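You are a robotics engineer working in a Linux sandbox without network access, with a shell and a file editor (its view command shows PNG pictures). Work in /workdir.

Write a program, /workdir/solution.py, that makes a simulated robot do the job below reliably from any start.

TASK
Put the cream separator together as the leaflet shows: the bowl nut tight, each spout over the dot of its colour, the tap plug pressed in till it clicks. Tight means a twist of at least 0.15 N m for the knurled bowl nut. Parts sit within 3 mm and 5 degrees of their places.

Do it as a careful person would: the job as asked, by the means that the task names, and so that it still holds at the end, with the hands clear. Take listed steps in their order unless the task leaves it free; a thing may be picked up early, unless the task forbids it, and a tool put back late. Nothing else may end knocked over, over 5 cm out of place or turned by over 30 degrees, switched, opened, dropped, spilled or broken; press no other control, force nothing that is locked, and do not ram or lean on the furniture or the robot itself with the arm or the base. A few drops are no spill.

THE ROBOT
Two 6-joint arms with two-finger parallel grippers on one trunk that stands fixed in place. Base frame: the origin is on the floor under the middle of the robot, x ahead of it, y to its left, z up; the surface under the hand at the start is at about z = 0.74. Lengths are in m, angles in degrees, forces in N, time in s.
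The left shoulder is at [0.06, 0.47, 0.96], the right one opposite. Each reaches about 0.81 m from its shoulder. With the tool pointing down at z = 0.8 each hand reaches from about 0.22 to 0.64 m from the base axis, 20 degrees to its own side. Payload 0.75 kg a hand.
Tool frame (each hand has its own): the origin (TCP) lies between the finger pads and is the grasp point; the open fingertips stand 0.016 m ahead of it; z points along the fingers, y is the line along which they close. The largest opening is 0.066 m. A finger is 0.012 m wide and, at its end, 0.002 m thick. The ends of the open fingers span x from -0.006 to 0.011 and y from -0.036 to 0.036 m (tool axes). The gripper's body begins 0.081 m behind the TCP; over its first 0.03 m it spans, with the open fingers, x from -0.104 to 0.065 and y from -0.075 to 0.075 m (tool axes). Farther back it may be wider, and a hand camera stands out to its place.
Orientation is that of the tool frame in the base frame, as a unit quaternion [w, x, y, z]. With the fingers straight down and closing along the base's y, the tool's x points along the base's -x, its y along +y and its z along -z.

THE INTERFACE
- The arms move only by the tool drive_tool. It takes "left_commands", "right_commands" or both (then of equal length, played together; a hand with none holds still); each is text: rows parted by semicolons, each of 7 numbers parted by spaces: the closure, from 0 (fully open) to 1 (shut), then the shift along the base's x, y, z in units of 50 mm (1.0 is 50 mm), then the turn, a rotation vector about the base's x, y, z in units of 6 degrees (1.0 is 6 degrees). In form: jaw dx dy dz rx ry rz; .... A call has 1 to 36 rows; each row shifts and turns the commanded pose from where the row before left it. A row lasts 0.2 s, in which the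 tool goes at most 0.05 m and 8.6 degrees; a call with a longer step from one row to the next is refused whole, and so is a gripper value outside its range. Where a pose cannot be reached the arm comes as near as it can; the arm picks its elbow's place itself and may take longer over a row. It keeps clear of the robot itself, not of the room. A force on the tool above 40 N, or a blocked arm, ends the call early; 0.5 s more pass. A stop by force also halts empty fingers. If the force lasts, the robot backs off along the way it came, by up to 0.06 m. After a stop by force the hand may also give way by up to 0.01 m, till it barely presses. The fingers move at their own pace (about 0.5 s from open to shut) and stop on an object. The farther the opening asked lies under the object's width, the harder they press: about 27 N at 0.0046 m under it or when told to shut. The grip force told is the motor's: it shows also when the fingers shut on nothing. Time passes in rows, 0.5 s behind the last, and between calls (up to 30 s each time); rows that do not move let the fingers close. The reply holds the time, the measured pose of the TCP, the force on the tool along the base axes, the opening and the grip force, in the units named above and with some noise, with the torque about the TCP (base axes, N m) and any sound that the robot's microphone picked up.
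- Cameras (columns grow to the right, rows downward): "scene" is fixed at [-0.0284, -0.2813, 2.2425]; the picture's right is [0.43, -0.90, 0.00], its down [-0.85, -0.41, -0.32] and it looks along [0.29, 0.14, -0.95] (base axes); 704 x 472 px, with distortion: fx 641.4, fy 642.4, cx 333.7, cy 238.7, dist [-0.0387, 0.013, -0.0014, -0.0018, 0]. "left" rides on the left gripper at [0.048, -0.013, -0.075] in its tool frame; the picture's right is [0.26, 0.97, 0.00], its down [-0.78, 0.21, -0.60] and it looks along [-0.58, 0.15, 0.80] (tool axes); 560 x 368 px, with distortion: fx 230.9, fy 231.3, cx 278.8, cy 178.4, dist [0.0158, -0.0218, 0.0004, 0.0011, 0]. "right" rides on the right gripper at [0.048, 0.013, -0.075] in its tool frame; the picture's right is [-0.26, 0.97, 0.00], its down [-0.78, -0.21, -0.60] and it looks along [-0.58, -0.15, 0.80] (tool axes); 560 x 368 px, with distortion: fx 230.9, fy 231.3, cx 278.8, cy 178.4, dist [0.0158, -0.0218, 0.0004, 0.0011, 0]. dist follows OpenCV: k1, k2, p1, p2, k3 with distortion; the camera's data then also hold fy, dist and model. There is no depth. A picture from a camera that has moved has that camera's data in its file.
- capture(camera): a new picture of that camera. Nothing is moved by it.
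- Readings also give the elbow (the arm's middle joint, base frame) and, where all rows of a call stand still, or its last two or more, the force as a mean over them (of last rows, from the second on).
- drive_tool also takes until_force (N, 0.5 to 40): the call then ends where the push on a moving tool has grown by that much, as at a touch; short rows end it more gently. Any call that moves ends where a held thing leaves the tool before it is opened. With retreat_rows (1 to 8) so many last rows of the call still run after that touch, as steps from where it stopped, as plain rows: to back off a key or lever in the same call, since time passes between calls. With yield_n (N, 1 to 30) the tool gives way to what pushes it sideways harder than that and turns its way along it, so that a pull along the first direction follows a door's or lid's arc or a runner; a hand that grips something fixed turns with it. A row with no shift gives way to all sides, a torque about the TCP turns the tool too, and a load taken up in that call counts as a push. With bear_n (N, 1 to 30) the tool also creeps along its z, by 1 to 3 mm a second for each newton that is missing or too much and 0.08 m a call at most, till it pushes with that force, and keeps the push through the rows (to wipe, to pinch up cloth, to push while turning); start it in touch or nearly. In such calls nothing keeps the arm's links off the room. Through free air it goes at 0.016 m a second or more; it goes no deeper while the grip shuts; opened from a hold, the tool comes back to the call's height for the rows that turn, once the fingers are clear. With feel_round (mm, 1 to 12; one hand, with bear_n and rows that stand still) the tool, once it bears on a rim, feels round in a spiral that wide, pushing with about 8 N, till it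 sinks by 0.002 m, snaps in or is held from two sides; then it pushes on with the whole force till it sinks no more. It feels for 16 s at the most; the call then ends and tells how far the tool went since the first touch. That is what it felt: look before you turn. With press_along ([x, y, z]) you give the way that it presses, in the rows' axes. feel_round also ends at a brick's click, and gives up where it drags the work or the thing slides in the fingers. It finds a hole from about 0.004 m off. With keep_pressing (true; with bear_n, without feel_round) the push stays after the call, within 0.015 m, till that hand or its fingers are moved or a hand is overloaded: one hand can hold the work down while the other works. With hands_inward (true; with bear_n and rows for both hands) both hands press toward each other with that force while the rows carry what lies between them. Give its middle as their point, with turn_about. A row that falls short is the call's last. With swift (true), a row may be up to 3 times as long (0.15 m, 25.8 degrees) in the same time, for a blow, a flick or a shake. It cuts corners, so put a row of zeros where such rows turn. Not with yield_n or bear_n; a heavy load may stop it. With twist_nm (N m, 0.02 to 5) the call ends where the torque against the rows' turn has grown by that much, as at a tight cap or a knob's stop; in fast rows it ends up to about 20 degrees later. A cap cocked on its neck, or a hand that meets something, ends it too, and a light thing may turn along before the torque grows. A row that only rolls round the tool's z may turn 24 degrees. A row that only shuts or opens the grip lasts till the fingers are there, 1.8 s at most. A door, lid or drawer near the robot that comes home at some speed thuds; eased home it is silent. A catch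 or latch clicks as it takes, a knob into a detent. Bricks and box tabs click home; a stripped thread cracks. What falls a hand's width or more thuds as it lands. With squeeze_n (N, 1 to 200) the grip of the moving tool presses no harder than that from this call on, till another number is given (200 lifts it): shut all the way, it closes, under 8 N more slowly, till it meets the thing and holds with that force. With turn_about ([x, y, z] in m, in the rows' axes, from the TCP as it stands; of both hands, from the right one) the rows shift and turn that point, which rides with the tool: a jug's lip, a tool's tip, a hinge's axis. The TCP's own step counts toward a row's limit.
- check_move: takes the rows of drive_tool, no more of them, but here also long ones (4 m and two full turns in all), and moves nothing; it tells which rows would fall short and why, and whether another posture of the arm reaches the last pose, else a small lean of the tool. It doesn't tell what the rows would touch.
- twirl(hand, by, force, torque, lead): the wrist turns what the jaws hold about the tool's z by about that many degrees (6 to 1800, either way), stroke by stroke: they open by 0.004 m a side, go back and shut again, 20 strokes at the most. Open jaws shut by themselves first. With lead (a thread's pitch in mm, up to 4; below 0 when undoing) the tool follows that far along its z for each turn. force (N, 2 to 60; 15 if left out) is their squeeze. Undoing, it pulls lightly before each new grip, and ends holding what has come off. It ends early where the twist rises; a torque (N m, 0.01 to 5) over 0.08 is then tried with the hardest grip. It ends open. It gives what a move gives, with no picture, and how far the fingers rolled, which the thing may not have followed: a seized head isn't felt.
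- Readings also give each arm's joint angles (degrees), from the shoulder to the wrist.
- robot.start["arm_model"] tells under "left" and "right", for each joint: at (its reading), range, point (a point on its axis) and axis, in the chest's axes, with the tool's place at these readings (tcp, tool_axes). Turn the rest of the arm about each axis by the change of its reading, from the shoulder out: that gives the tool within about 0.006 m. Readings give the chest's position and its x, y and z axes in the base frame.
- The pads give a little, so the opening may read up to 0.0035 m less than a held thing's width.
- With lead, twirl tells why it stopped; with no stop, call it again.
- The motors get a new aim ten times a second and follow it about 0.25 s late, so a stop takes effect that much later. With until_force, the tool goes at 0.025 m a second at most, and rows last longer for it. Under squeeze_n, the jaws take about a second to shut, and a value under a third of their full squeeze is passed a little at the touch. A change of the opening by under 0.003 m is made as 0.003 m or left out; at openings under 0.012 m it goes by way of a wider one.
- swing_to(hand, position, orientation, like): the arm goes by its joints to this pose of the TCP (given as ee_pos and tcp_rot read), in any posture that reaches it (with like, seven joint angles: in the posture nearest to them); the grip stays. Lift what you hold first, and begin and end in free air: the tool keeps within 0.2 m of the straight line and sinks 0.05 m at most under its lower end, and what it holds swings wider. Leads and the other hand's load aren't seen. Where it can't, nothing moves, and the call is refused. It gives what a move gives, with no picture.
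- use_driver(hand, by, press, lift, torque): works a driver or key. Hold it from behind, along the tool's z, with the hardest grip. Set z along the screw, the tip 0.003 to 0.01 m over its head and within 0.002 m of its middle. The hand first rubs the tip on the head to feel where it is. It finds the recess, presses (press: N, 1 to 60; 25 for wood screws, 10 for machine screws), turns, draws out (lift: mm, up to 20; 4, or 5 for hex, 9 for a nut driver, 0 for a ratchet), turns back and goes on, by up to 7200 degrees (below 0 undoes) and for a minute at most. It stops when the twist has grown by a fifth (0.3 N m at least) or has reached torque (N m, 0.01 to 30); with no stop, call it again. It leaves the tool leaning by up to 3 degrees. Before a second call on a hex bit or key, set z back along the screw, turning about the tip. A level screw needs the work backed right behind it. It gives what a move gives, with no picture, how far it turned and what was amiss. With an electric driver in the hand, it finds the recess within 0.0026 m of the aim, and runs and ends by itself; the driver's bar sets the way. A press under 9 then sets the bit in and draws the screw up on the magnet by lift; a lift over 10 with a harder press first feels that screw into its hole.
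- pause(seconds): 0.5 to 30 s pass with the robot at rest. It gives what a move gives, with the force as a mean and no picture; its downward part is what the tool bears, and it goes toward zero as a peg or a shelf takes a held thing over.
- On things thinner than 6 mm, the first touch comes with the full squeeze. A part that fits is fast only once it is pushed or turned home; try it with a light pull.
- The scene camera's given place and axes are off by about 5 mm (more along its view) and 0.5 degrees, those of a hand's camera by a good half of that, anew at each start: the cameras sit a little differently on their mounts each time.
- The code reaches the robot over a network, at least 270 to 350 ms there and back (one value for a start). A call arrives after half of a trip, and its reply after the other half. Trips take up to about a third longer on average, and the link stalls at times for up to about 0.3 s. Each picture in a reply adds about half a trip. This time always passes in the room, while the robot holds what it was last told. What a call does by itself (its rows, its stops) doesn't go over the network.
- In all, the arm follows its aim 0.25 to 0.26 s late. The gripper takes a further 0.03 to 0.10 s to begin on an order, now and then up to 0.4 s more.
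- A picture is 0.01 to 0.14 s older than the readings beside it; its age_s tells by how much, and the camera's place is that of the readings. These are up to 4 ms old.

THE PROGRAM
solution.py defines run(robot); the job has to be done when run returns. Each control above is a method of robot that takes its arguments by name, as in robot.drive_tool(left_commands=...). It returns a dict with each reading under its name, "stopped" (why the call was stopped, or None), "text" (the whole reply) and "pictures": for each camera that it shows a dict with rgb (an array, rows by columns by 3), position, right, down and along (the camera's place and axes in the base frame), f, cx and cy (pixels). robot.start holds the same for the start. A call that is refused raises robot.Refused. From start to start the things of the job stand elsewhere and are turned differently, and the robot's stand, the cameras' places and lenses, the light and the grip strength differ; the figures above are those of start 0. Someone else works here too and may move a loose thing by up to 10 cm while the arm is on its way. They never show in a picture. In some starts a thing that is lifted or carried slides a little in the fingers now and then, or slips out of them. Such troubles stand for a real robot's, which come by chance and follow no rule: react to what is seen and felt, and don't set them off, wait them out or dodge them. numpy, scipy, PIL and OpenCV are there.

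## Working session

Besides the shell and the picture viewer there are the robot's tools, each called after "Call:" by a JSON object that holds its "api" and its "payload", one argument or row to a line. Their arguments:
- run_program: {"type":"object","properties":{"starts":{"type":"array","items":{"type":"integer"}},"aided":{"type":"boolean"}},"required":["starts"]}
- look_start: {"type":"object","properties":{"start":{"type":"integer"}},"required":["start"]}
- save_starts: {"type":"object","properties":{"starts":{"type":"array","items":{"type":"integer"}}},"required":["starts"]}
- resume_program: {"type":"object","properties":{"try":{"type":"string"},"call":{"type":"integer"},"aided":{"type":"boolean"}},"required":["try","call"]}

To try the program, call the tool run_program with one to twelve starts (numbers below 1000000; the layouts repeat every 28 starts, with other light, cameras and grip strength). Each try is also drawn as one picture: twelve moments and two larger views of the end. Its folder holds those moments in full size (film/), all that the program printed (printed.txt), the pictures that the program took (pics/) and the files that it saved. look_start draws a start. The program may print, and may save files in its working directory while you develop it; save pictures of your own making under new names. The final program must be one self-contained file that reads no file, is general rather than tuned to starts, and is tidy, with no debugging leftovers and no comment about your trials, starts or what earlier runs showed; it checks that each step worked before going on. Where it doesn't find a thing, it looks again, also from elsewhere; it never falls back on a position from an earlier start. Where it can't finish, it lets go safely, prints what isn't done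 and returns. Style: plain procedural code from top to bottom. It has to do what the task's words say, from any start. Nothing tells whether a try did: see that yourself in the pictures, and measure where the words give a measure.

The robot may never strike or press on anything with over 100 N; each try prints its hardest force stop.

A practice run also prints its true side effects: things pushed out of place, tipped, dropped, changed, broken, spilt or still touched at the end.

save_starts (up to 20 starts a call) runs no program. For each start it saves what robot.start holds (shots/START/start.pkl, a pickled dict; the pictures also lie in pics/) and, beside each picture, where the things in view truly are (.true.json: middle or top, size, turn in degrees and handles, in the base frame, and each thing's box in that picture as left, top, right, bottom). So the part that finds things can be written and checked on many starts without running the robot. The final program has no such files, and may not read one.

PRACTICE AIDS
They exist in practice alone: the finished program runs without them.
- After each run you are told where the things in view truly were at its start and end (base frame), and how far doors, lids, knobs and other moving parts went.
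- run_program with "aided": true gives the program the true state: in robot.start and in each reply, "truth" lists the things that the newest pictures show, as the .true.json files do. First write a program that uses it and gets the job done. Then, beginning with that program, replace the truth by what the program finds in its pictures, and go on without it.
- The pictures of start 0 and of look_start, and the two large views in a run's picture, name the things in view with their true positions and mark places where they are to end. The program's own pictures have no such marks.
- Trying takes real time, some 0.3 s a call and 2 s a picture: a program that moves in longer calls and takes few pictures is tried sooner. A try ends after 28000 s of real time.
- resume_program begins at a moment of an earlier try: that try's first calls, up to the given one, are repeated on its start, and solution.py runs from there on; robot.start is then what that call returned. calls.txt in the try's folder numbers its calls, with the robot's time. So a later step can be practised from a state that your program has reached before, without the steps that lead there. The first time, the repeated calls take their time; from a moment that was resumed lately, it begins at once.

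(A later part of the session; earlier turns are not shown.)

```bash
cd /workdir; cat src/d_belief.py src/e_vision.py
```

```text
# ---------------------------------------------------------------- what is known, as one Kalman filter

# An arm's errors: joint offsets, their wander with posture, sag, the camera's mount, the shoulder's place.
OFFSET, WANDER, SAG, MOUNT, ROOT = slice(0, 6), slice(6, 12), slice(12, 16), slice(16, 22), slice(22, 25)
ARM_SPREAD = np.r_[np.array([0.8, 0.8, 0.8, 2.5, 3, 3]) * DEG, np.array([0.08, 0.08, 0.1, 0.15, 0.15, 0.15]) * DEG,
                   np.full(4, 0.4 * DEG), np.full(3, 3 * MM), np.full(3, 0.2 * DEG), np.full(3, 1 * MM)]


def new_slot(spread):
    old = STATE['P']
    STATE['P'] = np.pad(old, (0, len(spread)))
    STATE['P'][len(old):, len(old):] = np.diag(np.square(spread))
    return np.arange(len(old), len(old) + len(spread))


def spread_of(sideways, upward, tilt, yaw=0.0):
    return np.array([sideways * MM, sideways * MM, upward * MM, tilt * DEG, tilt * DEG, yaw * DEG])


def believe(name, T, spread, parent=None, kind=None):
    """Sets a thing's pose afresh, in the room or relative to a hand or to another thing."""
    if name not in THINGS:
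        THINGS[name] = {'kind': kind or name, 'slot': new_slot(spread)}
    slot = THINGS[name]['slot']
    THINGS[name].update(T=T, parent=parent, lost=False)
    STATE['P'][slot] = 0
    STATE['P'][:, slot] = 0
    STATE['P'][np.ix_(slot, slot)] = np.diag(np.square(spread)) if np.ndim(spread) == 1 else spread


def known(name):
    return name in THINGS and not THINGS[name]['lost']


def joint_errors(hand, q):
    errors = ARMS[hand]['errors']
    return errors[OFFSET] + errors[WANDER] + np.r_[0, errors[SAG], 0] * gravity_levers(hand, q)


def tool_pose(hand, q=None):
    """Where the tool truly is at these readings."""
    q = ARMS[hand]['q'] if q is None else q
    return shifted(forward(hand, q + joint_errors(hand, q)), ARMS[hand]['errors'][ROOT])


def readings_for(hand, T):
    """The joint readings at which the tool truly has this pose, or None."""
    true = inverse(hand, shifted(T, -ARMS[hand]['errors'][ROOT]))
    return None if true is None else true - joint_errors(hand, true - ARMS[hand]['errors'][OFFSET])


def camera_mount(hand):
    return nudged(ARMS[hand]['mount'], ARMS[hand]['errors'][MOUNT])


def camera_pose(view):
    return tool_pose(view['hand'], view['q']) @ camera_mount(view['hand'])


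def pose_of(name, view=None):
    """The pose of a thing or a hand in the room, now or when the picture was taken."""
    if name is None:
        return frame()
    if name in ARMS:
        return tool_pose(name, view['q'] if view and view['hand'] == name else None)
    return pose_of(THINGS[name]['parent'], view) @ THINGS[name]['T']


def step_twists(R, centre):
    """Twists about the room's origin for shifts along the axes R and turns about them through a centre."""
    return np.block([[R, cross_matrix(centre) @ R], [np.zeros((3, 3)), R]])


def twists(name, view):
    """How each number in the filter moves a thing or a hand."""
    out = np.zeros((6, len(STATE['P'])))
    if name in ARMS:
        q, slot = view['q'] if view['hand'] == name else ARMS[name]['q'], ARMS[name]['slot']
        _, axes, pivots = linkage(name, q + joint_errors(name, q))
        joints = np.hstack([np.cross(pivots, axes), axes]).T
        out[:, slot[OFFSET]] = out[:, slot[WANDER]] = joints
        out[:, slot[SAG]] = (joints * gravity_levers(name, q))[:, 1:5]
        out[:3, slot[ROOT]] = np.eye(3)
    elif name is not None:
        parent = THINGS[name]['parent']
        out = twists(parent, view)
        out[:, THINGS[name]['slot']] = step_twists(pose_of(parent, view)[:3, :3], pose_of(name, view)[:3, 3])
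    return out


def predict(view, name):
    """The pose of a thing or a hand in the camera's frame, and how the filter's numbers nudge it."""
    hand, camera, T = view['hand'], camera_pose(view), pose_of(name, view)
    relative = twists(name, view) - twists(hand, view)
    relative[:, ARMS[hand]['slot'][MOUNT]] -= step_twists(tool_pose(hand, view['q'])[:3, :3], camera[:3, 3])
    return invert(camera) @ T, np.linalg.solve(step_twists(camera[:3, :3], T[:3, 3]), relative)


def correct(step):
    for arm in ARMS.values():
        arm['errors'] = arm['errors'] + step[arm['slot']]
    for thing in THINGS.values():
        thing['T'] = nudged(thing['T'], step[thing['slot']])


def absorb(view, name, fit):
    """Updates the filter with a pose fitted in a picture."""
    P, H, total = STATE['P'], fit['information'], np.zeros(len(STATE['P']))
    for _ in range(3):
        T, A = predict(view, name)
        gain = P @ A.T @ np.linalg.inv(np.eye(6) + H @ A @ P @ A.T)
        step = gain @ (fit['pull'] + H @ (difference(fit['T'], T) + A @ total)) - total
        correct(step)
        total += step
        if np.abs(step).max() < 0.003:
            break
    P = P - gain @ H @ A @ P
    STATE['P'] = (P + P.T) / 2


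def let_wander(hand, q):
    """The part of an arm's error that goes with its posture is forgotten as the arm moves."""
    arm = ARMS[hand]
    kept = np.exp(-np.linalg.norm(q - arm['seen_at']) / (50 * DEG) - 0.03)
    slot = arm['slot'][WANDER]
    arm['errors'][WANDER] *= kept
    STATE['P'][slot] *= kept
    STATE['P'][:, slot] *= kept
    STATE['P'][slot, slot] += (1 - kept ** 2) * ARM_SPREAD[WANDER] ** 2
    arm['seen_at'] = q


# ---------------------------------------------------------------- seeing

BINS = 8


def given_camera(picture):
    u, _, v = np.linalg.svd(np.array([picture['right'], picture['down'], picture['along']], float).T)
    return frame(picture['position'], u @ v)


def project(view, points):
    """Pixels of points that are given in the camera's frame."""
    xy = points[..., :2] / np.maximum(points[..., 2:], 0.003)
    x, y = xy[..., 0], xy[..., 1]
    k1, k2, p1, p2 = view['dist'][:4]
    r2 = np.minimum(x * x + y * y, 2.5)
    radial = 1 + k1 * r2 + k2 * r2 * r2
    bent = np.stack([x * radial + 2 * p1 * x * y + p2 * (r2 + 2 * x * x), y * radial + p1 * (r2 + 2 * y * y) + 2 * p2 * x * y], -1)
    return bent * view['focal'] + view['centre']


def edge_pixels(view, T, points, tangents):
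    at = project(view, carry(T, points))
    along = project(view, carry(T, points + 1e-4 * tangents)) - at
    along /= np.linalg.norm(along, axis=1, keepdims=True) + 1e-12
    return at, np.c_[-along[:, 1], along[:, 0]]


def pixel_values(image, at):
    """Values at whole pixels, zero outside the picture."""
    columns, rows = np.rint(at).astype(int).T
    inside = (columns >= 0) & (rows >= 0) & (columns < image.shape[1]) & (rows < image.shape[0])
    return (image[rows * inside, columns * inside].T * inside).T


def clear_of_fingers(view):
    clear = np.zeros(view['size'], np.uint8)
    clear[5:-5, 5:-5] = 1
    tool = invert(camera_mount(view['hand']))
    for side in (1, -1):
        for hull in FINGER_HULLS:
            corners = project(view, carry(tool, (hull + [0, view['width'] / 2, 0]) * [1, side, 1]))
            cv2.fillConvexPoly(clear, cv2.convexHull(np.rint(corners).astype(np.int32)), 0)
    return cv2.erode(clear, np.ones((7, 7)))


def blank_view(hand, q, width=OPENING):
    """A view without a picture, to tell what would show from there."""
    view = dict(ARMS[hand]['lens'], q=q, width=width)
    other = other_hand(hand)
    view.update(clear=clear_of_fingers(view), other_hand=(tool_pose(other), hand_balls(ARMS[other]['width'])))
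    return view


def make_view(hand, picture):
    q = inverse(hand, given_camera(picture) @ invert(ARMS[hand]['mount']))
    if q is not None:
        ARMS[hand]['q'] = q
    for side, arm in ARMS.items():
        let_wander(side, arm['q'])
    image = cv2.GaussianBlur(16 * np.sqrt(picture['rgb'].astype(np.float32) + 8), (0, 0), 0.7)
    return dict(blank_view(hand, ARMS[hand]['q'], ARMS[hand]['width']), rgb=picture['rgb'], image=image)


def photograph(hand):
    reply = STATE['robot'].capture(camera=hand)
    picture = reply['pictures'][hand]
    record_picture(hand, picture, reply.get('truth'))  #dbg
    return make_view(hand, picture)


def edge_maps(view):
    """For each direction of an edge's normal, how much more edge lies at a pixel than round about."""
    if 'maps' not in view:
        gx, gy = (cv2.Sobel(view['image'], cv2.CV_32F, *order, scale=1 / 8) for order in ((1, 0), (0, 1)))
        cosine, sine = (gx * gx - gy * gy).mean(2), 2 * (gx * gy).mean(2)
        size = np.hypot(cosine, sine) + 1e-6
        strength = size / (size + 9) * view['clear']
        view['maps'] = []
        for angle in np.arange(BINS, dtype=np.float32) * 2 * np.pi / BINS:
            response = strength * np.maximum((cosine * np.cos(angle) + sine * np.sin(angle)) / size, 0) ** 2
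            view['maps'].append(cv2.GaussianBlur(response, (0, 0), 0.8) - 0.8 * cv2.GaussianBlur(response, (0, 0), 4))
    return view['maps']


def hidden(points, eye, outline):
    """Which points have a solid of revolution between them and the eye, all in that solid's frame."""
    rays = eye - points
    length = np.linalg.norm(rays, axis=1, keepdims=True)
    (x, y, z), (u, v, w) = points.T[..., None], (rays / length).T[..., None]
    (r0, z0), (r1, z1) = outline[:-1].T, outline[1:].T
    flat = np.abs(z1 - z0) < 1e-6
    slope = (r1 - r0) / np.where(flat, 1, z1 - z0)
    radius = r0 + slope * (z - z0)
    a, b, c = u * u + v * v - (slope * w) ** 2, x * u + y * v - radius * slope * w, x * x + y * y - radius ** 2
    with np.errstate(all='ignore'):
        t = (z0 - z) / w
        reach = np.hypot(x + t * u, y + t * v)
        hit = flat & (t > 1e-4) & (t < length) & ((reach - r0) * (reach - r1) <= 0)
        root = np.sqrt(b * b - a * c)
        for t in ((-b - root) / a, (-b + root) / a):
            part = (z + t * w - z0) / (z1 - z0)
            hit |= ~flat & (t > 1e-4) & (t < length) & (part >= 0) & (part <= 1)
    return hit.any(1)


def body_edges(solid, eye, spacing):
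    """Points on a solid's corner circles and flanks, their tangents and the way out of the solid."""
    outline = solid['outline']
    sides = np.diff(outline, axis=0)
    outward = sides[:, ::-1] * [1, -1] / np.linalg.norm(sides, axis=1, keepdims=True)
    rows = []
    for corner, below, above in zip(outline, np.r_[[[0, -1]], outward], np.r_[outward, outward[-1:]]):
        count = max(10, int(2 * np.pi * corner[0] / spacing)) if corner[0] > 0 else 0
        angles = np.arange(count) * 2 * np.pi / max(count, 1)
        if solid['rounded']:
            to_eye = np.c_[eye[0] * np.cos(angles) + eye[1] * np.sin(angles), np.full(count, eye[2])] - corner
            angles = angles[(to_eye @ below) * (to_eye @ above) < 0]
        rows.append(np.c_[angles, np.tile(np.r_[corner, below + above, 1, 0, 0], (len(angles), 1))])
    for corner, side, way in zip(outline, sides, outward):
        if abs(side[1]) > 3 * MM:
            cosine = (corner[0] + side[0] / side[1] * (eye[2] - corner[1])) / np.hypot(eye[0], eye[1])
            count = max(1, int(np.hypot(*side) / spacing)) if abs(cosine) < 0.97 else 0
            for sign in (1, -1):
                angle = np.arctan2(eye[1], eye[0]) + sign * np.arccos(np.clip(cosine, -1, 1))
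                along = corner + side * ((np.arange(count) + 0.5) / max(count, 1))[:, None]
                rows.append(np.c_[np.full(count, angle), along, np.tile(np.r_[way, 0, side / np.hypot(*side)], (count, 1))])
    angle, r, z, out_r, out_z, round_, along_r, along_z = np.concatenate(rows).T
    c, s = np.cos(angle), np.sin(angle)
    return np.c_[r * c, r * s, z], np.c_[along_r * c - round_ * s, along_r * s + round_ * c, along_z], np.c_[out_r * c, out_r * s, out_z]


def blocked(kind, T, points):
    """Which points, in the camera's frame, lie behind a thing of this kind at the pose T."""
    out = np.zeros(len(points), bool)
    for solid in SHAPES[kind]:
        back = invert(T @ solid['place'])
        out |= hidden(carry(back, points), back[:3, 3], solid['outline'])
    return out


def visible_edges(view, kind, T, pitch=4.0, solids=None):
    """Edge points and tangents, in its own frame, that a thing at the pose T turns to the camera."""
    found = []
    for solid in SHAPES[kind][:solids]:
        eye = invert(T @ solid['place'])[:3, 3]
        spacing = pitch * np.linalg.norm(eye - solid['outline'][:, 1].mean() * UP) / view['focal'][0]
        points, tangents, outward = body_edges(solid, eye, spacing * (0.6 if solid['rounded'] else 1))
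        R = solid['place'][:3, :3]
        found.append(np.c_[carry(solid['place'], points), tangents @ R.T, outward @ R.T])
    points, tangents, outward = np.hsplit(np.concatenate(found), 3)
    seen = ~blocked(kind, T, carry(T, points + 0.2 * MM * outward))
    return points[seen], tangents[seen]


def behind_box(back, half, points):
    """Which points, in the camera's frame, have a box before them."""
    rays = points @ back[:3, :3].T + 1e-9
    crossings = np.array([(-half - back[:3, 3]) / rays, (half - back[:3, 3]) / rays])
    enter, leave = crossings.min(0).max(1), crossings.max(0).min(1)
    return (0 < enter) & (enter < np.minimum(leave, 0.99))


def uncovered(view, name, points):
    """Which points, in the camera's frame, are in the picture and hidden by no hand and no other thing."""
    free = (pixel_values(view['clear'], project(view, points)) > 0) & (points[:, 2] > 0.02)
    room = invert(camera_pose(view))
    T, balls = view['other_hand']
    centres, lengths = carry(room @ T, balls[:, :3]), np.linalg.norm(points, axis=1, keepdims=True)
    along = points / lengths @ centres.T
    free &= ~(((centres ** 2).sum(1) - along ** 2 < balls[:, 3] ** 2) & (along > 0) & (along < lengths)).any(1)
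    for back, half in fixtures():
        free &= ~behind_box(back @ invert(room), half, points)
    for other, thing in THINGS.items():
        if other != name and not thing['lost'] and free.any():
            T = room @ pose_of(other, view)
            rays = points[free]
            nearest = rays * np.clip(rays @ T[:3, 3] / (rays * rays).sum(1), 0, 1)[:, None]
            if np.linalg.norm(nearest - T[:3, 3], axis=1).min() < REACH[thing['kind']]:
                free[free] = ~blocked(thing['kind'], T, rays * (1 - 1.5 * MM / np.linalg.norm(rays, axis=1, keepdims=True)))
    return free


REACH = {kind: max(np.linalg.norm(solid['place'][:3, 3]) + np.hypot(*solid['outline'].T).max() for solid in solids)
         for kind, solids in SHAPES.items()}


def sum_over_shifts(images, at, reach):
    """For each shift of the points by up to reach pixels, the sum of each one's image at its place."""
    total = np.zeros((2 * reach + 1, 2 * reach + 1), np.float32)
    for image, (column, row) in zip(images, np.rint(at).astype(int) - reach):
        patch = image[max(row, 0):max(row + 2 * reach + 1, 0), max(column, 0):max(column + 2 * reach + 1, 0)]
        total[max(-row, 0):max(-row, 0) + patch.shape[0], max(-column, 0):max(-column, 0) + patch.shape[1]] += patch
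    return total


def direction_bins(normals):
    return np.rint(np.arctan2(normals[:, 1], normals[:, 0]) / np.pi * BINS).astype(int) % BINS


def match_scores(view, at, normals, reach):
    maps = edge_maps(view)
    seen = sum_over_shifts([view['clear']] * len(at), at, reach)
    return sum_over_shifts([maps[k] for k in direction_bins(normals)], at, reach) / np.maximum(seen, 0.7 * len(at))


def nearest_edges(view, at, normals, reach):
    """How far along each normal the likeliest edge lies, and its strength (zero where there is none)."""
    steps = np.arange(-reach - 1, reach + 1.01, 0.5)
    lanes = []
    for aside in (-1.2, 0, 1.2):
        grid = ((at + aside * normals[:, ::-1] * [1, -1])[:, None] + steps[:, None] * normals[:, None]).astype(np.float32)
        lanes.append(cv2.remap(view['image'], grid[..., 0], grid[..., 1], cv2.INTER_CUBIC, borderMode=cv2.BORDER_REPLICATE))
    section = sum(lanes) / 3
    slope = np.linalg.norm(section[:, 2:] - section[:, :-2], axis=2) / np.sqrt(3)
    inner = slope[:, 1:-1]
    merit = (inner >= slope[:, :-2]) * (inner > slope[:, 2:]) * (inner > 2) * np.sqrt(inner) * np.exp(-(steps[2:-2] / reach) ** 2)
    rows, best = np.arange(len(at)), merit.argmax(1)
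    before, peak, after = slope[rows, best], slope[rows, best + 1], slope[rows, best + 2]
    offset = steps[best + 2] + 0.25 * (before - after) / np.minimum(before - 2 * peak + after, -1e-6)
    return offset, peak * (merit.max(1) > 0)


def pixel_rates(view, T, points, normals):
    """How a nudge of the pose T moves each point along its normal in the picture."""
    P = carry(T, points)
    scaled = normals * view['focal'] / P[:, 2:]
    rate = np.c_[scaled, -(scaled * P[:, :2]).sum(1) / P[:, 2]]
    return np.c_[rate, np.cross(P - T[:3, 3], rate)]


def pull_to_edges(view, fit, points, targets, normals, weights, tolerance):
    """Moves the fitted pose so that the points meet their targets, as far as its prior lets it."""
    weights = weights * 25 / (25 + weights.sum()) / 0.3 ** 2
    for _ in range(3):
        misses = ((targets - project(view, carry(fit['T'], points))) * normals).sum(1)
        J = pixel_rates(view, fit['T'], points, normals)
        weighted = J.T * weights / (1 + (misses / tolerance) ** 2)
        H, away = weighted @ J, difference(fit['T'], fit['prior'])
        balance = np.linalg.solve(np.eye(6) + H @ fit['C'], weighted @ misses + H @ away)
        fit.update(T=nudged(fit['T'], fit['C'] @ balance - away), information=H, pull=balance, surprise=balance @ fit['C'] @ balance)


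def coarse_match(view, fit, points, tangents, limit):
    """Slides and scales the edges over the picture as far as the pose is in doubt."""
    at, normals = edge_pixels(view, fit['T'], points, tangents)
    middle, centre = at.mean(0), points.mean(0)
    radial = (at - middle) / np.maximum(np.linalg.norm(at - middle, axis=1, keepdims=True), 1e-6)
    slide = pixel_rates(view, fit['T'], np.array([centre, centre]), np.eye(2))
    slide = slide @ fit['C'] @ slide.T + np.eye(2)
    size = np.linalg.norm(at - middle, axis=1).mean()
    grow = pixel_rates(view, fit['T'], points, radial).mean(0) - pixel_rates(view, fit['T'], centre[None], radial.mean(0)[None])[0]
    steps = min(int(2.5 * np.sqrt(grow @ fit['C'] @ grow) / 1.5), 4)
    reach = int(min(3.5 * np.sqrt(slide.diagonal().max()), limit))
    shifts = np.stack(np.meshgrid(*[np.arange(-reach, reach + 1)] * 2), -1)
    unlikely = 0.004 * ((shifts @ np.linalg.inv(slide)) * shifts).sum(2)
    best = None
    for step in range(-steps, steps + 1):
        scaled = middle + (at - middle) * (1 + 1.5 * step / size)
        scores = match_scores(view, scaled, normals, reach) - unlikely
        if best is None or scores.max() > best[0]:
            best = scores.max(), scaled + shifts.reshape(-1, 2)[scores.argmax()]
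    pull_to_edges(view, fit, np.r_[points, points], np.r_[best[1], best[1]], np.repeat(np.eye(2), len(at), 0), np.full(2 * len(at), 0.01), 1e3)


def swing_pipe(view, name, fit):
    """Turns a fitted spout about its axis, as far as that is in doubt, to where its pipe shows best."""
    T, solid = fit['T'], SHAPES[name][1]
    points, tangents = visible_edges(view, name, T, 3.0)
    outside = np.hypot(points[:, 0], points[:, 1]) > 0.06
    points, tangents = points[outside], tangents[outside]
    if len(points) < 10 or uncovered(view, name, carry(T, points)).sum() < 10:
        return
    doubt = max(np.sqrt(T[:3, 2] @ fit['C'][3:, 3:] @ T[:3, 2]), 0.5 * DEG)
    core, maps = carry(solid['place'], np.outer(np.arange(64, 116, 4) * MM, UP)), np.array(edge_maps(view)).transpose(1, 2, 0)
    best = -np.inf, T
    for yaw in np.arange(-3.5 * doubt, 3.5 * doubt, 0.4 * DEG):
        swung = T @ frame(R=about_z(yaw))
        at, normals = edge_pixels(view, swung, points, tangents)
        edges = pixel_values(maps, at)[np.arange(len(at)), direction_bins(normals)].mean()
        colour = pixel_values(tint_map(view, TINT[name]), project(view, carry(swung, core))).mean()
        best = max(best, (edges + 0.2 * colour - 0.002 * (yaw / doubt) ** 2, swung), key=lambda trial: trial[0])
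    fit['T'] = best[1]


def fit_pose(view, name, edges=None, limit=60):
    """Fits a thing to the picture near where it is believed to be; None if too little of it shows."""
    T, A = predict(view, name)
    fit = {'T': T, 'prior': T, 'C': A @ STATE['P'] @ A.T}
    for reach in (None, 3, 2, 1.5):
        if reach == 2 and name in DOTS:
            swing_pipe(view, name, fit)
        if edges is not None:
            points, tangents = edges
        elif reach in (None, 3) or reach == 2 and name in DOTS:
            points, tangents = visible_edges(view, THINGS[name]['kind'], fit['T'])
            free = uncovered(view, name, carry(fit['T'], points))
            points, tangents, fit['shown'] = points[free], tangents[free], free.mean() if len(free) else 0
        if len(points) < 12:
            return None
        if reach is None:
            coarse_match(view, fit, points, tangents, limit)
            continue
        at, normals = edge_pixels(view, fit['T'], points, tangents)
        offsets, strength = nearest_edges(view, at, normals, reach)
        pull_to_edges(view, fit, points, at + offsets[:, None] * normals, normals, np.minimum(strength / 8, 1), 0.15 * reach + 0.2)
    at, normals = edge_pixels(view, fit['T'], points, tangents)
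    offsets, strength = nearest_edges(view, at, normals, 1.5)
    matches = np.minimum(strength / 5, 1) * np.exp(-(offsets / 0.9) ** 2)
    fit.update(quality=matches.mean(), count=len(points), outlying=matches[np.hypot(points[:, 0], points[:, 1]) > 0.065])
    fit['drawn'] = at, matches  #dbg
    return fit


def finger_edges(width):
    points, tangents = [], []
    for side in (1, -1):
        corners = (FINGER_EDGE + [0, width / 2, 0]) * [1, side, 1]
        for a, b, parts in zip(corners, corners[1:], (np.linspace(0.2, 0.95, 24), np.linspace(0.25, 0.75, 8), np.linspace(0.05, 0.8, 24))):
            points += [a + part * (b - a) for part in parts]
            tangents += [(b - a) / np.linalg.norm(b - a)] * len(parts)
    return np.array(points), np.array(tangents)


def calibrate_mount(view):
    """Finds how the camera sits on the hand from the outline of the open fingers."""
    view['clear'] = np.ones_like(view['clear'])
    fit = fit_pose(view, view['hand'], finger_edges(view['width']))
    view.pop('maps', None)
    if fit['quality'] > 0.7:
        absorb(view, view['hand'], dict(fit, information=4 * fit['information']))
    view['clear'] = clear_of_fingers(view)
    record('mount', view['hand'], fit['quality'])  #dbg
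    return fit['quality'] > 0.7


def start_up(robot):
    STATE.update(robot=robot, P=np.zeros((0, 0)), rack=[], heard='')
    THINGS.clear()
    for hand in SIDE:
        ARMS[hand] = {'jaw': 0.0, 'way': np.zeros(6), 'errors': np.zeros(len(ARM_SPREAD)), 'slot': new_slot(ARM_SPREAD)}
    take_readings(robot.start)
    for hand, arm in ARMS.items():
        arm['aim'] = arm['q'] + lead(hand, arm['q'], arm['way'])
        arm['seen_at'] = arm['q']
        picture = robot.start['pictures'][hand]
        arm['mount'] = invert(forward(hand, arm['q'])) @ given_camera(picture)
        arm['lens'] = {'hand': hand, 'size': picture['rgb'].shape[:2], 'dist': picture['dist'],
                       'focal': np.array([picture['f'], picture['fy']]), 'centre': np.array([picture['cx'], picture['cy']])}


def surface_points(kind, T):
    """Points on the side of a thing that faces the camera, in the camera's frame."""
    solid = SHAPES[kind][0]
    outline, eye = solid['outline'], invert(T)[:3, 3]
    angles = np.arange(12) * np.pi / 6
    points = []
    for corner, side in zip(outline, np.diff(outline, axis=0)):
        length = np.hypot(*side)
        count = max(1, round(length / (0.3 * outline[:, 0].max())))
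        for r, z in corner + side * ((np.arange(count) + 0.5) / count)[:, None]:
            outward = np.c_[np.cos(angles) * side[1], np.sin(angles) * side[1], np.full(12, -side[0])] / length
            ring = np.c_[r * np.cos(angles), r * np.sin(angles), np.full(12, z)] + 0.2 * MM * outward
            facing = ((eye - ring) * outward).sum(1) / np.linalg.norm(eye - ring, axis=1)
            points.append(ring[facing * length * r > 0.02 * outline[:, 0].max() ** 2])
    points = carry(T, np.concatenate(points))
    return points[~blocked(kind, T, points)]
```

```bash
cd /workdir; cat src/f_find.py src/g_room.py
```

```text
# ---------------------------------------------------------------- finding things

RACK_LEVEL = {'ring': 18 * MM, 'disc': 19 * MM, 'top disc': 19 * MM}
TINT = {'stand': 'red', 'ring': 'red', 'blue spout': 'blue', 'yellow spout': 'yellow', 'top disc': 'yellow', 'nut': 'yellow',
        'disc': 'metal', 'base': 'metal', 'hood': 'metal', 'chamber': 'metal', 'tank': 'metal', 'float': 'white',
        'plug': 'white', 'holder': 'wood'}
DISCS = ['disc %d' % number for number in range(1, 7)]


def table_grid(pitch, height=0.0):
    x, y = np.meshgrid(np.arange(0.17, 0.82, pitch), np.arange(-0.76, 0.76, pitch), indexing='ij')
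    return np.stack([x, y, np.full_like(x, TABLE + height)], -1)


def to_pixels(view, points):
    return project(view, carry(invert(camera_pose(view)), points))


def hues(rgb):
    rgb = rgb.astype(np.float32) + 8
    return np.stack([np.log(rgb[..., 1] / rgb[..., 0]), np.log(rgb[..., 2] / rgb[..., 0]), np.log(rgb.max(-1))], -1)


def learn_table_colour(views):
    """Colours are judged against the table's, which undoes each camera's cast and the light's."""
    for hand, arm in ARMS.items():
        samples = []
        for view in views:
            if view['hand'] == hand:
                at = to_pixels(view, table_grid(0.01)[6:-14, 15:-15].reshape(-1, 3))
                samples.append(pixel_values(view['rgb'], at[pixel_values(view['clear'], at) > 0]))
        arm['table colour'] = np.median(hues(np.concatenate(samples)), 0)


def tint_map(view, tint):
    if tint not in view:
        green, blue, bright = np.moveaxis(hues(cv2.GaussianBlur(view['rgb'], (0, 0), 0.7)) - ARMS[view['hand']]['table colour'], -1, 0)
        view[tint] = (view['clear'] * {
            'red': (green < -0.45) & (bright > -1.2),
            'blue': (green > 0.4) & (blue > 1.2),
            'yellow': (green > -0.3) & (blue < 2.3 * np.clip(green, 0, 0.3) - 0.25) & (bright > -0.5),
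            'metal': (green > 0.05) & (blue > 0.2) & (blue < 1.0) & (bright > -0.9),
            'white': (green > 0.12) & (blue > 0.35) & (blue < 1.1) & (bright > -0.15),
            'wood': (np.abs(green) < 0.25) & (blue > -0.35) & (blue < 0.35),
            'black': bright < -0.6}[tint]).astype(np.float32)
    return view[tint]


def tint_share(view, name, T):
    kind = THINGS[name]['kind']
    points = surface_points(kind, T)
    points = points[uncovered(view, name, points)]
    return pixel_values(tint_map(view, TINT[kind]), project(view, points)).mean() if len(points) else 0.0


def accept(view, name, fit, least):
    """Takes a fit into the filter if it is a good one."""
    good = fit is not None and (fit['shown'] > 0.25 or fit['count'] > 60) and fit['quality'] > least and fit['surprise'] < 30
    record('fit', name, fit and {k: v for k, v in fit.items()}, good)  #dbg
    if good:
        absorb(view, name, fit)
    return fit if good else None


def track(view, name, least=0.45, limit=60):
    return accept(view, name, fit_pose(view, name, limit=limit), least)


def track_neighbours(view, skip=None):
    """Sharpens the arm's calibration on the things round about, and notes those that are plainly gone."""
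    camera = camera_pose(view)[:3, 3]
    distances = {name: np.linalg.norm(pose_of(name, view)[:3, 3] - camera) for name, thing in THINGS.items()
                 if not thing['lost'] and thing['parent'] is None and name != skip}
    for name in sorted(distances, key=distances.get):
        fit = fit_pose(view, name) if distances[name] < 0.3 else None
        if fit and not accept(view, name, fit, 0.55) and name != 'stand':
            THINGS[name]['lost'] = fit['shown'] > 0.8 and fit['count'] > 40 and fit['quality'] < 0.26
            if THINGS[name]['lost']: note('gone', name, fit['quality'])  #dbg


def upright_candidates(view, kind, level):
    """Places on the table where a thing of this kind may stand, with their scores, best first."""
    room, tint = invert(camera_pose(view)), tint_map(view, TINT[kind])
    outline = SHAPES[kind][0]['outline']
    middle = outline[:, 1].max() / 2
    tiles = table_grid(0.05, level).reshape(-1, 3)
    near = cv2.blur(tint, (41, 41))
    inside = carry(room, tiles + middle * UP)
    tiles = tiles[(pixel_values(near, project(view, inside)) > 0.01) & (np.linalg.norm(inside, axis=1) < 0.5) & (inside[:, 2] > 0.05)]
    offsets = np.stack(np.meshgrid(*[np.arange(-25, 26, 1.0) * MM] * 2, [0]), -1).reshape(-1, 3)
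    found = []
    for tile in tiles:
        T = room @ frame(tile)
        points, tangents = visible_edges(view, kind, T, max(3.0, outline[:, 0].max() / (7 * MM)), 1)
        at, normals = edge_pixels(view, T, points, tangents)
        skin = project(view, surface_points(kind, T))
        centres = project(view, carry(T, offsets + middle * UP))
        shifts = np.rint(centres - centres[len(centres) // 2]).astype(int)
        reach = min(np.abs(shifts).max(), 50)
        share = sum_over_shifts([tint] * len(skin), skin, reach) / len(skin)
        if share.max() > 0.25:
            scores = cv2.dilate(match_scores(view, at, normals, reach), np.ones((2, 2))) * np.minimum(share / 0.4, 1)
            scores = pixel_values(scores, shifts + reach)
            found.append((scores.max(), frame(tile + offsets[scores.argmax()])))
    return sorted(found, key=lambda candidate: -candidate[0])


def ground(points):
    """The height of what a thing would lie on at these places: the table or the stand's plate."""
    x, y, _ = np.moveaxis(carry(invert(pose_of('stand')), points), -1, 0) / MM
    return TABLE + PLATE[2][1] * MM * ((x > PLATE[0][0]) & (x < PLATE[0][1]) & (np.abs(y) < PLATE[1][1]))


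def lying_plug(centre, yaw):
    """The plug's pose as it lies on its collar and head, with the head toward the yaw."""
    collar, head = ground(centre + np.outer([-25 * MM, 25 * MM], about_z(yaw)[:, 0])) + [7.6 * MM, 11.7 * MM]
    R = about_z(yaw) @ about_y(np.pi / 2 - (head - collar) / (50 * MM))
    return frame(np.r_[centre[:2], (collar + head) / 2] - 41 * MM * R[:, 2], R)


def plug_candidates(view):
    """Places and turns at which a white stick with a black end lies on the table or the plate."""
    grid = table_grid(2 * MM)
    grid[..., 2] = cv2.blur(ground(grid), (21, 21)) + 9 * MM
    inside = carry(invert(camera_pose(view)), grid)
    at = np.where(np.linalg.norm(inside, axis=-1, keepdims=True) < 0.5, project(view, inside), -9).astype(np.float32)
    white, black = (cv2.remap(tint_map(view, tint), at[..., 0], at[..., 1], cv2.INTER_LINEAR) for tint in ('white', 'black'))
    x, y = np.mgrid[-24:25, -24:25] * 2.0
    yaws, scores = np.arange(0, 360, 10) * DEG, []
    for yaw in yaws:
        along, across = x * np.cos(yaw) + y * np.sin(yaw), np.abs(y * np.cos(yaw) - x * np.sin(yaw))
        length = (along > -39) & (along < 20)
        shaft, head = length & (across < 3), (np.abs(along - 33) < 6) & (across < 8)
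        beside = length & (across > 9) & (across < 14)
        stick = cv2.filter2D(white, -1, shaft / shaft.sum() - 2 * beside / beside.sum() - head / head.sum())
        scores.append(0.4 * stick * (0.5 + 0.5 * cv2.filter2D(black, -1, head / head.sum())))
    best = np.max(scores, 0)
    peaks = np.argwhere((best == cv2.dilate(best, np.ones((9, 9)))) & (best > 0.05))
    return [(best[row, column], lying_plug(grid[row, column], yaws[np.argmax([score[row, column] for score in scores])])) for row, column in peaks]


def pipe_yaw(view, name, T, limit):
    """How far a spout's pipe has swung from the pose T, by where its colour shows round the cup, and how surely."""
    yaws, seen = np.arange(-limit, limit, 2) * DEG, invert(camera_pose(view)) @ T
    axis = carry(SHAPES[name][1]['place'], np.outer(np.arange(62, 114, 4) * MM, UP))
    points = np.concatenate([axis @ about_z(yaw).T for yaw in yaws])
    free = uncovered(view, name, carry(seen, points)) & ~hidden(points, invert(seen)[:3, 3], SHAPES[name][0]['outline'] * 1.06)
    coloured = pixel_values(tint_map(view, TINT[name]), project(view, carry(seen, points))) * free
    shares = coloured.reshape(len(yaws), -1).sum(1) / (free.reshape(len(yaws), -1).sum(1) + 3)
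    shares = np.convolve(shares, [0.1, 0.25, 0.3, 0.25, 0.1], 'same')
    return yaws[shares.argmax()], shares.max()


def footprint(name):
    """Where a thing's middle is, and how far round that nothing else can stand."""
    kind = THINGS[name]['kind']
    if kind == 'plug':
        return carry(pose_of(name), 41 * MM * UP), 8 * MM
    return pose_of(name)[:3, 3], SHAPES[kind][0]['outline'][:, 0].max()


def crowded(name):
    centre, radius = footprint(name)
    others = [footprint(other) for other, thing in THINGS.items() if other != name and not thing['lost'] and thing['parent'] is None]
    return any(np.linalg.norm((centre - middle)[:2]) < 0.8 * (radius + size) for middle, size in others)


def loose_spread(kind, sideways, disturbed=False):
    """How far a thing may be from where it is supposed to stand."""
    if kind == 'plug':
        return spread_of(sideways, 2.5, 5, 8)
    yaw = 2 if kind == 'stand' else 3 if kind in DOTS else 0
    return spread_of(sideways, 4, 4, yaw) if disturbed else spread_of(sideways, 0.5 if kind in RACK_LEVEL else 0.2, 0.3, yaw)


def likeness(view, name, limit):
    """How well a picture shows a thing near where it is believed to be, with the fit; None if it would not show."""
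    let_wander(view['hand'], view['q'])
    fit = fit_pose(view, name, limit=limit)
    if fit is None or fit['shown'] < 0.27:
        return None
    return fit['quality'] * min(fit['shown'] + 0.55, 1) * min(tint_share(view, name, fit['T']) / 0.35, 1) * (fit['surprise'] < 30), fit


def witnesses(views, name):
    """The pictures that were taken near a thing, the nearest first."""
    distances = [np.linalg.norm(camera_pose(view)[:3, 3] - pose_of(name)[:3, 3]) for view in views]
    return [views[index] for index in np.argsort(distances) if distances[index] < 0.48]


def try_candidate(views, name, T, view, disturbed):
    """How well the pictures agree that a thing stands at this pose, and the pose made better."""
    kind = THINGS[name]['kind']
    believe(name, T, loose_spread(kind, 30, disturbed))
    if crowded(name):
        return None
    if name in DOTS:
        yaw, sureness = pipe_yaw(view, name, T, 184)
        believe(name, T @ frame(R=about_z(yaw)), loose_spread(kind, 30, disturbed))
        if sureness < 0.35:
            return None
    merit, fit = likeness(view, name, 5) or (0, None)
    if merit < 0.4:
        return 0, T
    step = STATE['P'] @ predict(view, name)[1].T @ fit['pull']
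    T, merits = nudged(THINGS[name]['T'], step[THINGS[name]['slot']]), [merit]
    believe(name, T, loose_spread(kind, 2, disturbed))
    for other in witnesses([other for other in views if other is not view], name):
        if len(merits) < 4:
            merits += (likeness(other, name, 60) or ())[:1]
    merits = sorted(merits)[-3:]
    return (sum(merits) + 0.2) / (len(merits) + 0.5), T


def find(views, name, least, disturbed=False):
    """Searches the pictures for a thing that is not known yet or no longer where it was."""
    thing, candidates = THINGS[name], []
    kind, last = thing['kind'], pose_of(name)
    for view, level in itertools.product(views, {RACK_LEVEL.get(kind, 0.0)} | ({0.0} if disturbed else set())):
        found = plug_candidates(view) if kind == 'plug' else upright_candidates(view, kind, level)
        candidates += [(score, T, view) for score, T in found if score > 0.07]
    tried = []
    for _, T, view in sorted(candidates, key=lambda candidate: -candidate[0]):
        repeats = [merit for merit, other, _ in tried if np.linalg.norm(other[:3, 3] - T[:3, 3]) < 0.015]
        result = None if len(repeats) > 1 or any(repeats) else try_candidate(views, name, T, view, disturbed)
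        if result:
            tried.append((*result, view))
            if result[0] > 0.7 or len(tried) == 14:
                break
    merit, T, view = max(tried, key=lambda trial: trial[0], default=(0, None, None))
    record('find', name, [(round(t[0], 2), t[1][:2, 3].round(3)) for t in tried])  #dbg
    believe(name, T if merit > least else last, loose_spread(kind, 30, disturbed))
    thing['lost'] = merit <= least
    if merit > least:
        for other in [view] + witnesses([other for other in views if other is not view], name):
            let_wander(other['hand'], other['q'])
            track(other, name, 0.5, 5 if other is view else 60)
    return merit > least


# ---------------------------------------------------------------- keeping clear

FIELD = 60

# Balls that fill a finger (x, distance from the pad, z, radius) and the rest of the hand (x, y, z, radius), in mm.
FINGER_BALLS = np.array([[1, 1, 14, 1.5], [7, 1.5, 15, 1.5], [-3, 3, 3, 3.5], [8, 4, 3, 4.5], [-9, 7, -12, 6.5], [9, 9, -12, 8.5],
                         [-15, 10, -27, 9], [13, 14, -27, 12], [-21, 15, -43, 14], [17, 18, -43, 16], [-10, 18, -60, 19], [10, 18, -60, 19]]) * MM
HAND_BALLS = np.array([[x, y, -79, 21] for x in (-10, 10) for y in range(-60, 61, 24)] + [[36, 0, -84, 16], [54, -13, -79, 16], [54, 13, -79, 16],
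                      [-78, 0, -114, 38], [-42, 0, -118, 26], [0, 0, -115, 38], [0, 0, -155, 38], [0, 0, -200, 45]]) * MM
FOREARM_BALLS = np.array([[0, 0, -behind, 46] for behind in range(0, 281, 40)]) * MM


def fixtures():
    """What stands up round the spindle: the stand's fittings, the leaflet, the jug and the wall."""
    if not known('stand'):
        return []
    stand = pose_of('stand')
    return [box(stand, *ranges) for ranges in FITTINGS] + [
        box(stand @ frame([0.21, 0, 0], about_y(12 * DEG)), (0, 100), (100, 580), (0, 330)),
        box(stand, (290, 430), (-560, -400), (0, 190)),
        box(stand, (440, 600), (-900, 900), (0, 900))]


def furniture():
    """The fixtures with the robot's deck, the stand's plate and the rack."""
    plate = [box(pose_of('stand'), *PLATE)] if known('stand') else []
    return fixtures() + plate + STATE['rack'] + [box(frame(), (-300, 190), (-620, 620), (0, 835))]


def distance_field(outline):
    """Distances from a solid of revolution on a 1 mm grid of radius and height."""
    corners = np.rint(np.r_[[[-0.002, outline[0, 1]]], outline, [[-0.002, outline[-1, 1]]]] / MM + [0, FIELD]).astype(np.int32)
    outside = np.ones(corners.max(0)[::-1] + FIELD, np.uint8)
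    cv2.fillPoly(outside, [corners], 0)
    return (cv2.distanceTransform(outside, cv2.DIST_L2, 5) - cv2.distanceTransform(1 - outside, cv2.DIST_L2, 5)) * MM


FIELDS = {kind: [distance_field(solid['outline']) for solid in solids] for kind, solids in SHAPES.items()}


def gaps(poses, balls, skip=()):
    """For each pose of a set of balls, the least room between them and anything round about."""
    poses = np.asarray(poses)
    points = balls[:, :3] @ poses[:, :3, :3].transpose(0, 2, 1) + poses[:, None, :3, 3]
    low, high = points.min((0, 1)), points.max((0, 1))
    room = points[..., 2] - TABLE
    for back, half in furniture():
        beyond = np.abs(carry(back, points)) - half
        room = np.minimum(room, np.linalg.norm(np.maximum(beyond, 0), axis=-1) + np.minimum(beyond.max(-1), 0))
    for name, thing in THINGS.items():
        T = pose_of(name)
        far = np.linalg.norm(T[:3, 3] - np.clip(T[:3, 3], low, high)) > REACH[thing['kind']] + FIELD * MM
        if name in skip or thing['lost'] or thing['parent'] in ARMS or far:
            continue
        for solid, field in zip(SHAPES[thing['kind']], FIELDS[thing['kind']]):
            x, y, z = np.moveaxis(carry(invert(T @ solid['place']), points) / MM, -1, 0)
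            rows = np.clip(z + FIELD + 0.5, 0, field.shape[0] - 1).astype(int)
            columns = np.minimum(np.hypot(x, y) + 0.5, field.shape[1] - 1).astype(int)
            distance = field[rows, columns]
            room = np.minimum(room, np.where(distance < (FIELD - 3) * MM, distance, 1))
    return (room - balls[:, 3]).min(1)


def apart(poses, balls, other_poses, other_balls):
    """The least room between two sets of balls, for each pair of their poses."""
    mine = np.concatenate([carry(T, balls[:, :3]) for T in poses])
    room = [(cdist(mine, carry(T, other_balls[:, :3])) - other_balls[:, 3]).min(1) for T in other_poses]
    return (np.reshape(room, (len(other_poses), len(poses), -1)) - balls[:, 3]).min(2).T


def forearm_pose(hand, q):
    """A frame at the wrist whose z runs along the forearm, away from the elbow."""
    return frame(linkage(hand, q)[2][3], about_z(q[0]) @ about_y(q[1] + q[2]))


def arm_parts(hand, joints):
    return ([tool_pose(hand, q) for q in joints], moving_balls(hand)), ([forearm_pose(hand, q) for q in joints], FOREARM_BALLS)


def arm_room(hand, joints):
    """The least room round the hand, its load and the forearm at each posture."""
    return np.min([gaps(*part) for part in arm_parts(hand, joints)], axis=0)


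def arms_apart(hand, joints, other_joints):
    """The least room between one arm at each posture and the other at any of its postures."""
    pairs = itertools.product(arm_parts(hand, joints), arm_parts(other_hand(hand), other_joints))
    return np.min([apart(*mine, *theirs) for mine, theirs in pairs], axis=(0, 2))


def other_hand(hand):
    return 'left' if hand == 'right' else 'right'


def hand_balls(width):
    fingers = FINGER_BALLS + [0, width / 2, 0, 0]
    return np.r_[fingers, fingers * [1, -1, 1, 1], HAND_BALLS]


def thing_balls(kind, T):
    """Points all over a thing's surface."""
    angles, rings = np.arange(12) * np.pi / 6, []
    for solid in SHAPES[kind]:
        outline = np.r_[solid['outline'][:1] * [0.1, 1], solid['outline']]
        for a, b in zip(outline, outline[1:]):
            for r, z in np.linspace(a, b, int(np.hypot(*(b - a)) / 0.02) + 2)[1:]:
                rings.append(carry(T @ solid['place'], np.c_[r * np.cos(angles), r * np.sin(angles), np.full(12, z)]))
    return np.pad(np.concatenate(rings), ((0, 0), (0, 1)))


def held_by(hand):
    return next((name for name, thing in THINGS.items() if thing['parent'] == hand), None)


def moving_balls(hand):
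    """The hand with what it holds."""
    name, balls = held_by(hand), hand_balls(max(ARMS[hand]['width'], OPENING * (1 - ARMS[hand]['jaw'])))
    return balls if name is None else np.r_[balls, thing_balls(THINGS[name]['kind'], THINGS[name]['T'])]


def note_rack():
    """The board, pegs and bars that the discs and the ring lie on stay obstacles when those are gone."""
    names = [name for name in DISCS + ['top disc', 'ring'] if not THINGS[name]['lost']]
    places = np.array([pose_of(name)[:3, 3] * [1, 1, 0] + TABLE * UP for name in names])
    steps = (places[:, None] - places)[..., :2].reshape(-1, 2) @ [1, 1j]
    yaw = np.angle((steps[np.abs(np.abs(steps) - 0.09) < 0.015] ** 4).sum()) / 4
    STATE['rack'] = []
    for name, place in zip(names, places):
        place = frame(place, about_z(yaw))
        uprights = [((-20, -14), (-38, 38), (0, 18)), ((14, 20), (-38, 38), (0, 18))] if name == 'ring' else [((-8, 8), (-8, 8), (0, 46))]
        STATE['rack'] += [box(place, *ranges) for ranges in uprights + [((-46, 46), (-46, 46), (0, 8))]]


# ---------------------------------------------------------------- going places

def within_limits(q):
    return q is not None and (q > JOINT_LOW).all() and (q < JOINT_HIGH).all()


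def eased(count):
    """Parts of a way for so many rows, with a soft start and a softer end."""
    speeds = np.minimum(np.minimum(np.arange(1, count + 1) / 2, np.arange(count, 0, -1) / 3), 1)
    return np.cumsum(speeds) / speeds.sum()


def line(hand, T, pace=0.012, start=None):
    """Joint readings along the straight way to a pose, as far as it can be reached."""
    start = tool_pose(hand) if start is None else start
    step = difference(T, start)
    length = max(np.linalg.norm(step[:3]), 0.2 * np.linalg.norm(step[3:]))
    path = []
    for part in eased(int(length / pace) + (3 if length > pace else 1)):
        q = readings_for(hand, nudged(start, part * step))
        if q is None or q[2] < JOINT_LOW[2] - 6 * DEG or np.abs(q - (path or [ARMS[hand]['q']])[-1]).max() > 40 * DEG:
            break
        path.append(q)
    return path


def move(hand, path, **options):
    demand(path, 'the arm cannot reach there')
    reply = follow(hand, path, **options)
    demand(not reply['stopped'], reply['stopped'])


def glide(hand, T, pace=0.012):
    move(hand, line(hand, T, pace))


def settle(hand, T, point, sideways, upward):
    """Corrects the hand till a point of it is that near its place, and returns what is still amiss."""
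    for attempt in range(7):
        amiss = carry(T, point) - carry(tool_pose(hand), point)
        level = abs(amiss[2]) < upward * (1 + attempt / 6)
        if attempt == 6 or level and np.linalg.norm(amiss[:2]) < sideways * (1 + attempt / 6):
            return amiss
        glide(hand, shifted(T, -amiss[2] * UP) if level else T)


def arch(hand, end):
    """The joints' way to a posture, as high as the things on it call for, and how much room it lacks at worst."""
    start, t, best = ARMS[hand]['q'], np.linspace(0, 1, 41)[:, None], None
    for lift in np.array([0, 5, 10, 16, 24, 34, 46, 60]) * DEG:
        path = start + (end - start) * t * t * (3 - 2 * t) - 3 * t * (1 - t) * [0, lift, 0, 0, 0, 0]
        gone = distances_along(hand, path)
        room = np.minimum(arm_room(hand, path), arms_apart(hand, path, [ARMS[other_hand(hand)]['q']]))
        wanted = np.minimum(np.minimum(room[0] + 0.25 * gone, room[-1] + 0.25 * (gone[-1] - gone)) - 4 * MM, 25 * MM)
        if best is None or (wanted - room).max() < best[1] and path[:, 1].min() > JOINT_LOW[1]:
            best = path, (wanted - room).max()
        if best[1] <= 0:
            break
    return best


def distances_along(hand, path):
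    places = np.array([forward(hand, q)[:3, 3] for q in path])
    return np.r_[0, np.cumsum(np.linalg.norm(np.diff(places, axis=0), axis=1))]


def travel(hand, T):
    """Goes to a pose by the joints. Where no arch is clear, the hand first rises or draws back."""
    end = readings_for(hand, T)
    demand(end is not None, 'the arm cannot reach there')
    path, lacking = arch(hand, end)
    for away in (0.05 * UP, 0.04 * UP - 0.05 * tool_pose(hand)[:3, 2]):
        if lacking > 8 * MM:
            way = line(hand, shifted(tool_pose(hand), away))
            if way and arm_room(hand, way).min() > min(arm_room(hand, [ARMS[hand]['q']])[0] - 2 * MM, 15 * MM):
                move(hand, way)
                path, lacking = arch(hand, end)
    record('travel', hand, lacking, 0)  #dbg
    demand(lacking < 20 * MM, 'there is no clear way')
    steps = np.maximum(np.diff(distances_along(hand, path)) / 0.03, np.abs(np.diff(path, axis=0)).max(1) / (5 * DEG))
    effort = np.r_[0, np.cumsum(steps + 1e-6)]
    parts = eased(int(effort[-1]) + 3) * effort[-1]
    move(hand, list(np.array([np.interp(parts, effort, joint) for joint in path.T]).T))


def set_jaw(hand, width, **options):
    arm = ARMS[hand]
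    arm['jaw'] = float(np.clip(1 - width / OPENING, 0, 1))
    return send(hand, [arm['aim']] * 2, **options)


def relax(hand):
    """Takes the motors' aims back to where the joints are, so that the hand no longer presses."""
    arm = ARMS[hand]
    arm['way'] = np.zeros(6)
    return send(hand, [arm['q'] + lead(hand, arm['q'], arm['way'])] * 2)


def press(hand, q, point, force, shift):
    """From the posture q, pushes down on a point with so many newtons and moves it sideways by a shift."""
    arm, J = ARMS[hand], jacobian(hand, q, point)
    torques = J[:3].T @ (-force * UP)
    bent = q + torques / STIFFNESS + np.linalg.solve(J, np.r_[shift, 0, 0, 0])
    way, arm['way'] = np.sign(torques) * (np.abs(torques) > 0.03 * force), np.zeros(6)
    full = bent + lead(hand, q, way)
    return send(hand, [(arm['aim'] + full) / 2, full, full, full, bent + lead(hand, q, arm['way'])])


def park(hand):
    home = frame([0.36, 0.45 * SIDE[hand], 1.03], leaning(0, 10 * DEG))
    if np.linalg.norm(tool_pose(hand)[:3, 3] - home[:3, 3]) > 0.08:
        travel(hand, home)


def make_way(hand, poses):
    """Takes the other arm back if it stands near these poses or the way to the first of them."""
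    joints = [q for q in (readings_for(hand, T) for T in poses) if q is not None]
    other = other_hand(hand)
    if joints and arms_apart(hand, joints + list(arch(hand, joints[0])[0][10:]), [ARMS[other]['q']]).min() < 0.022:
        park(other)
```

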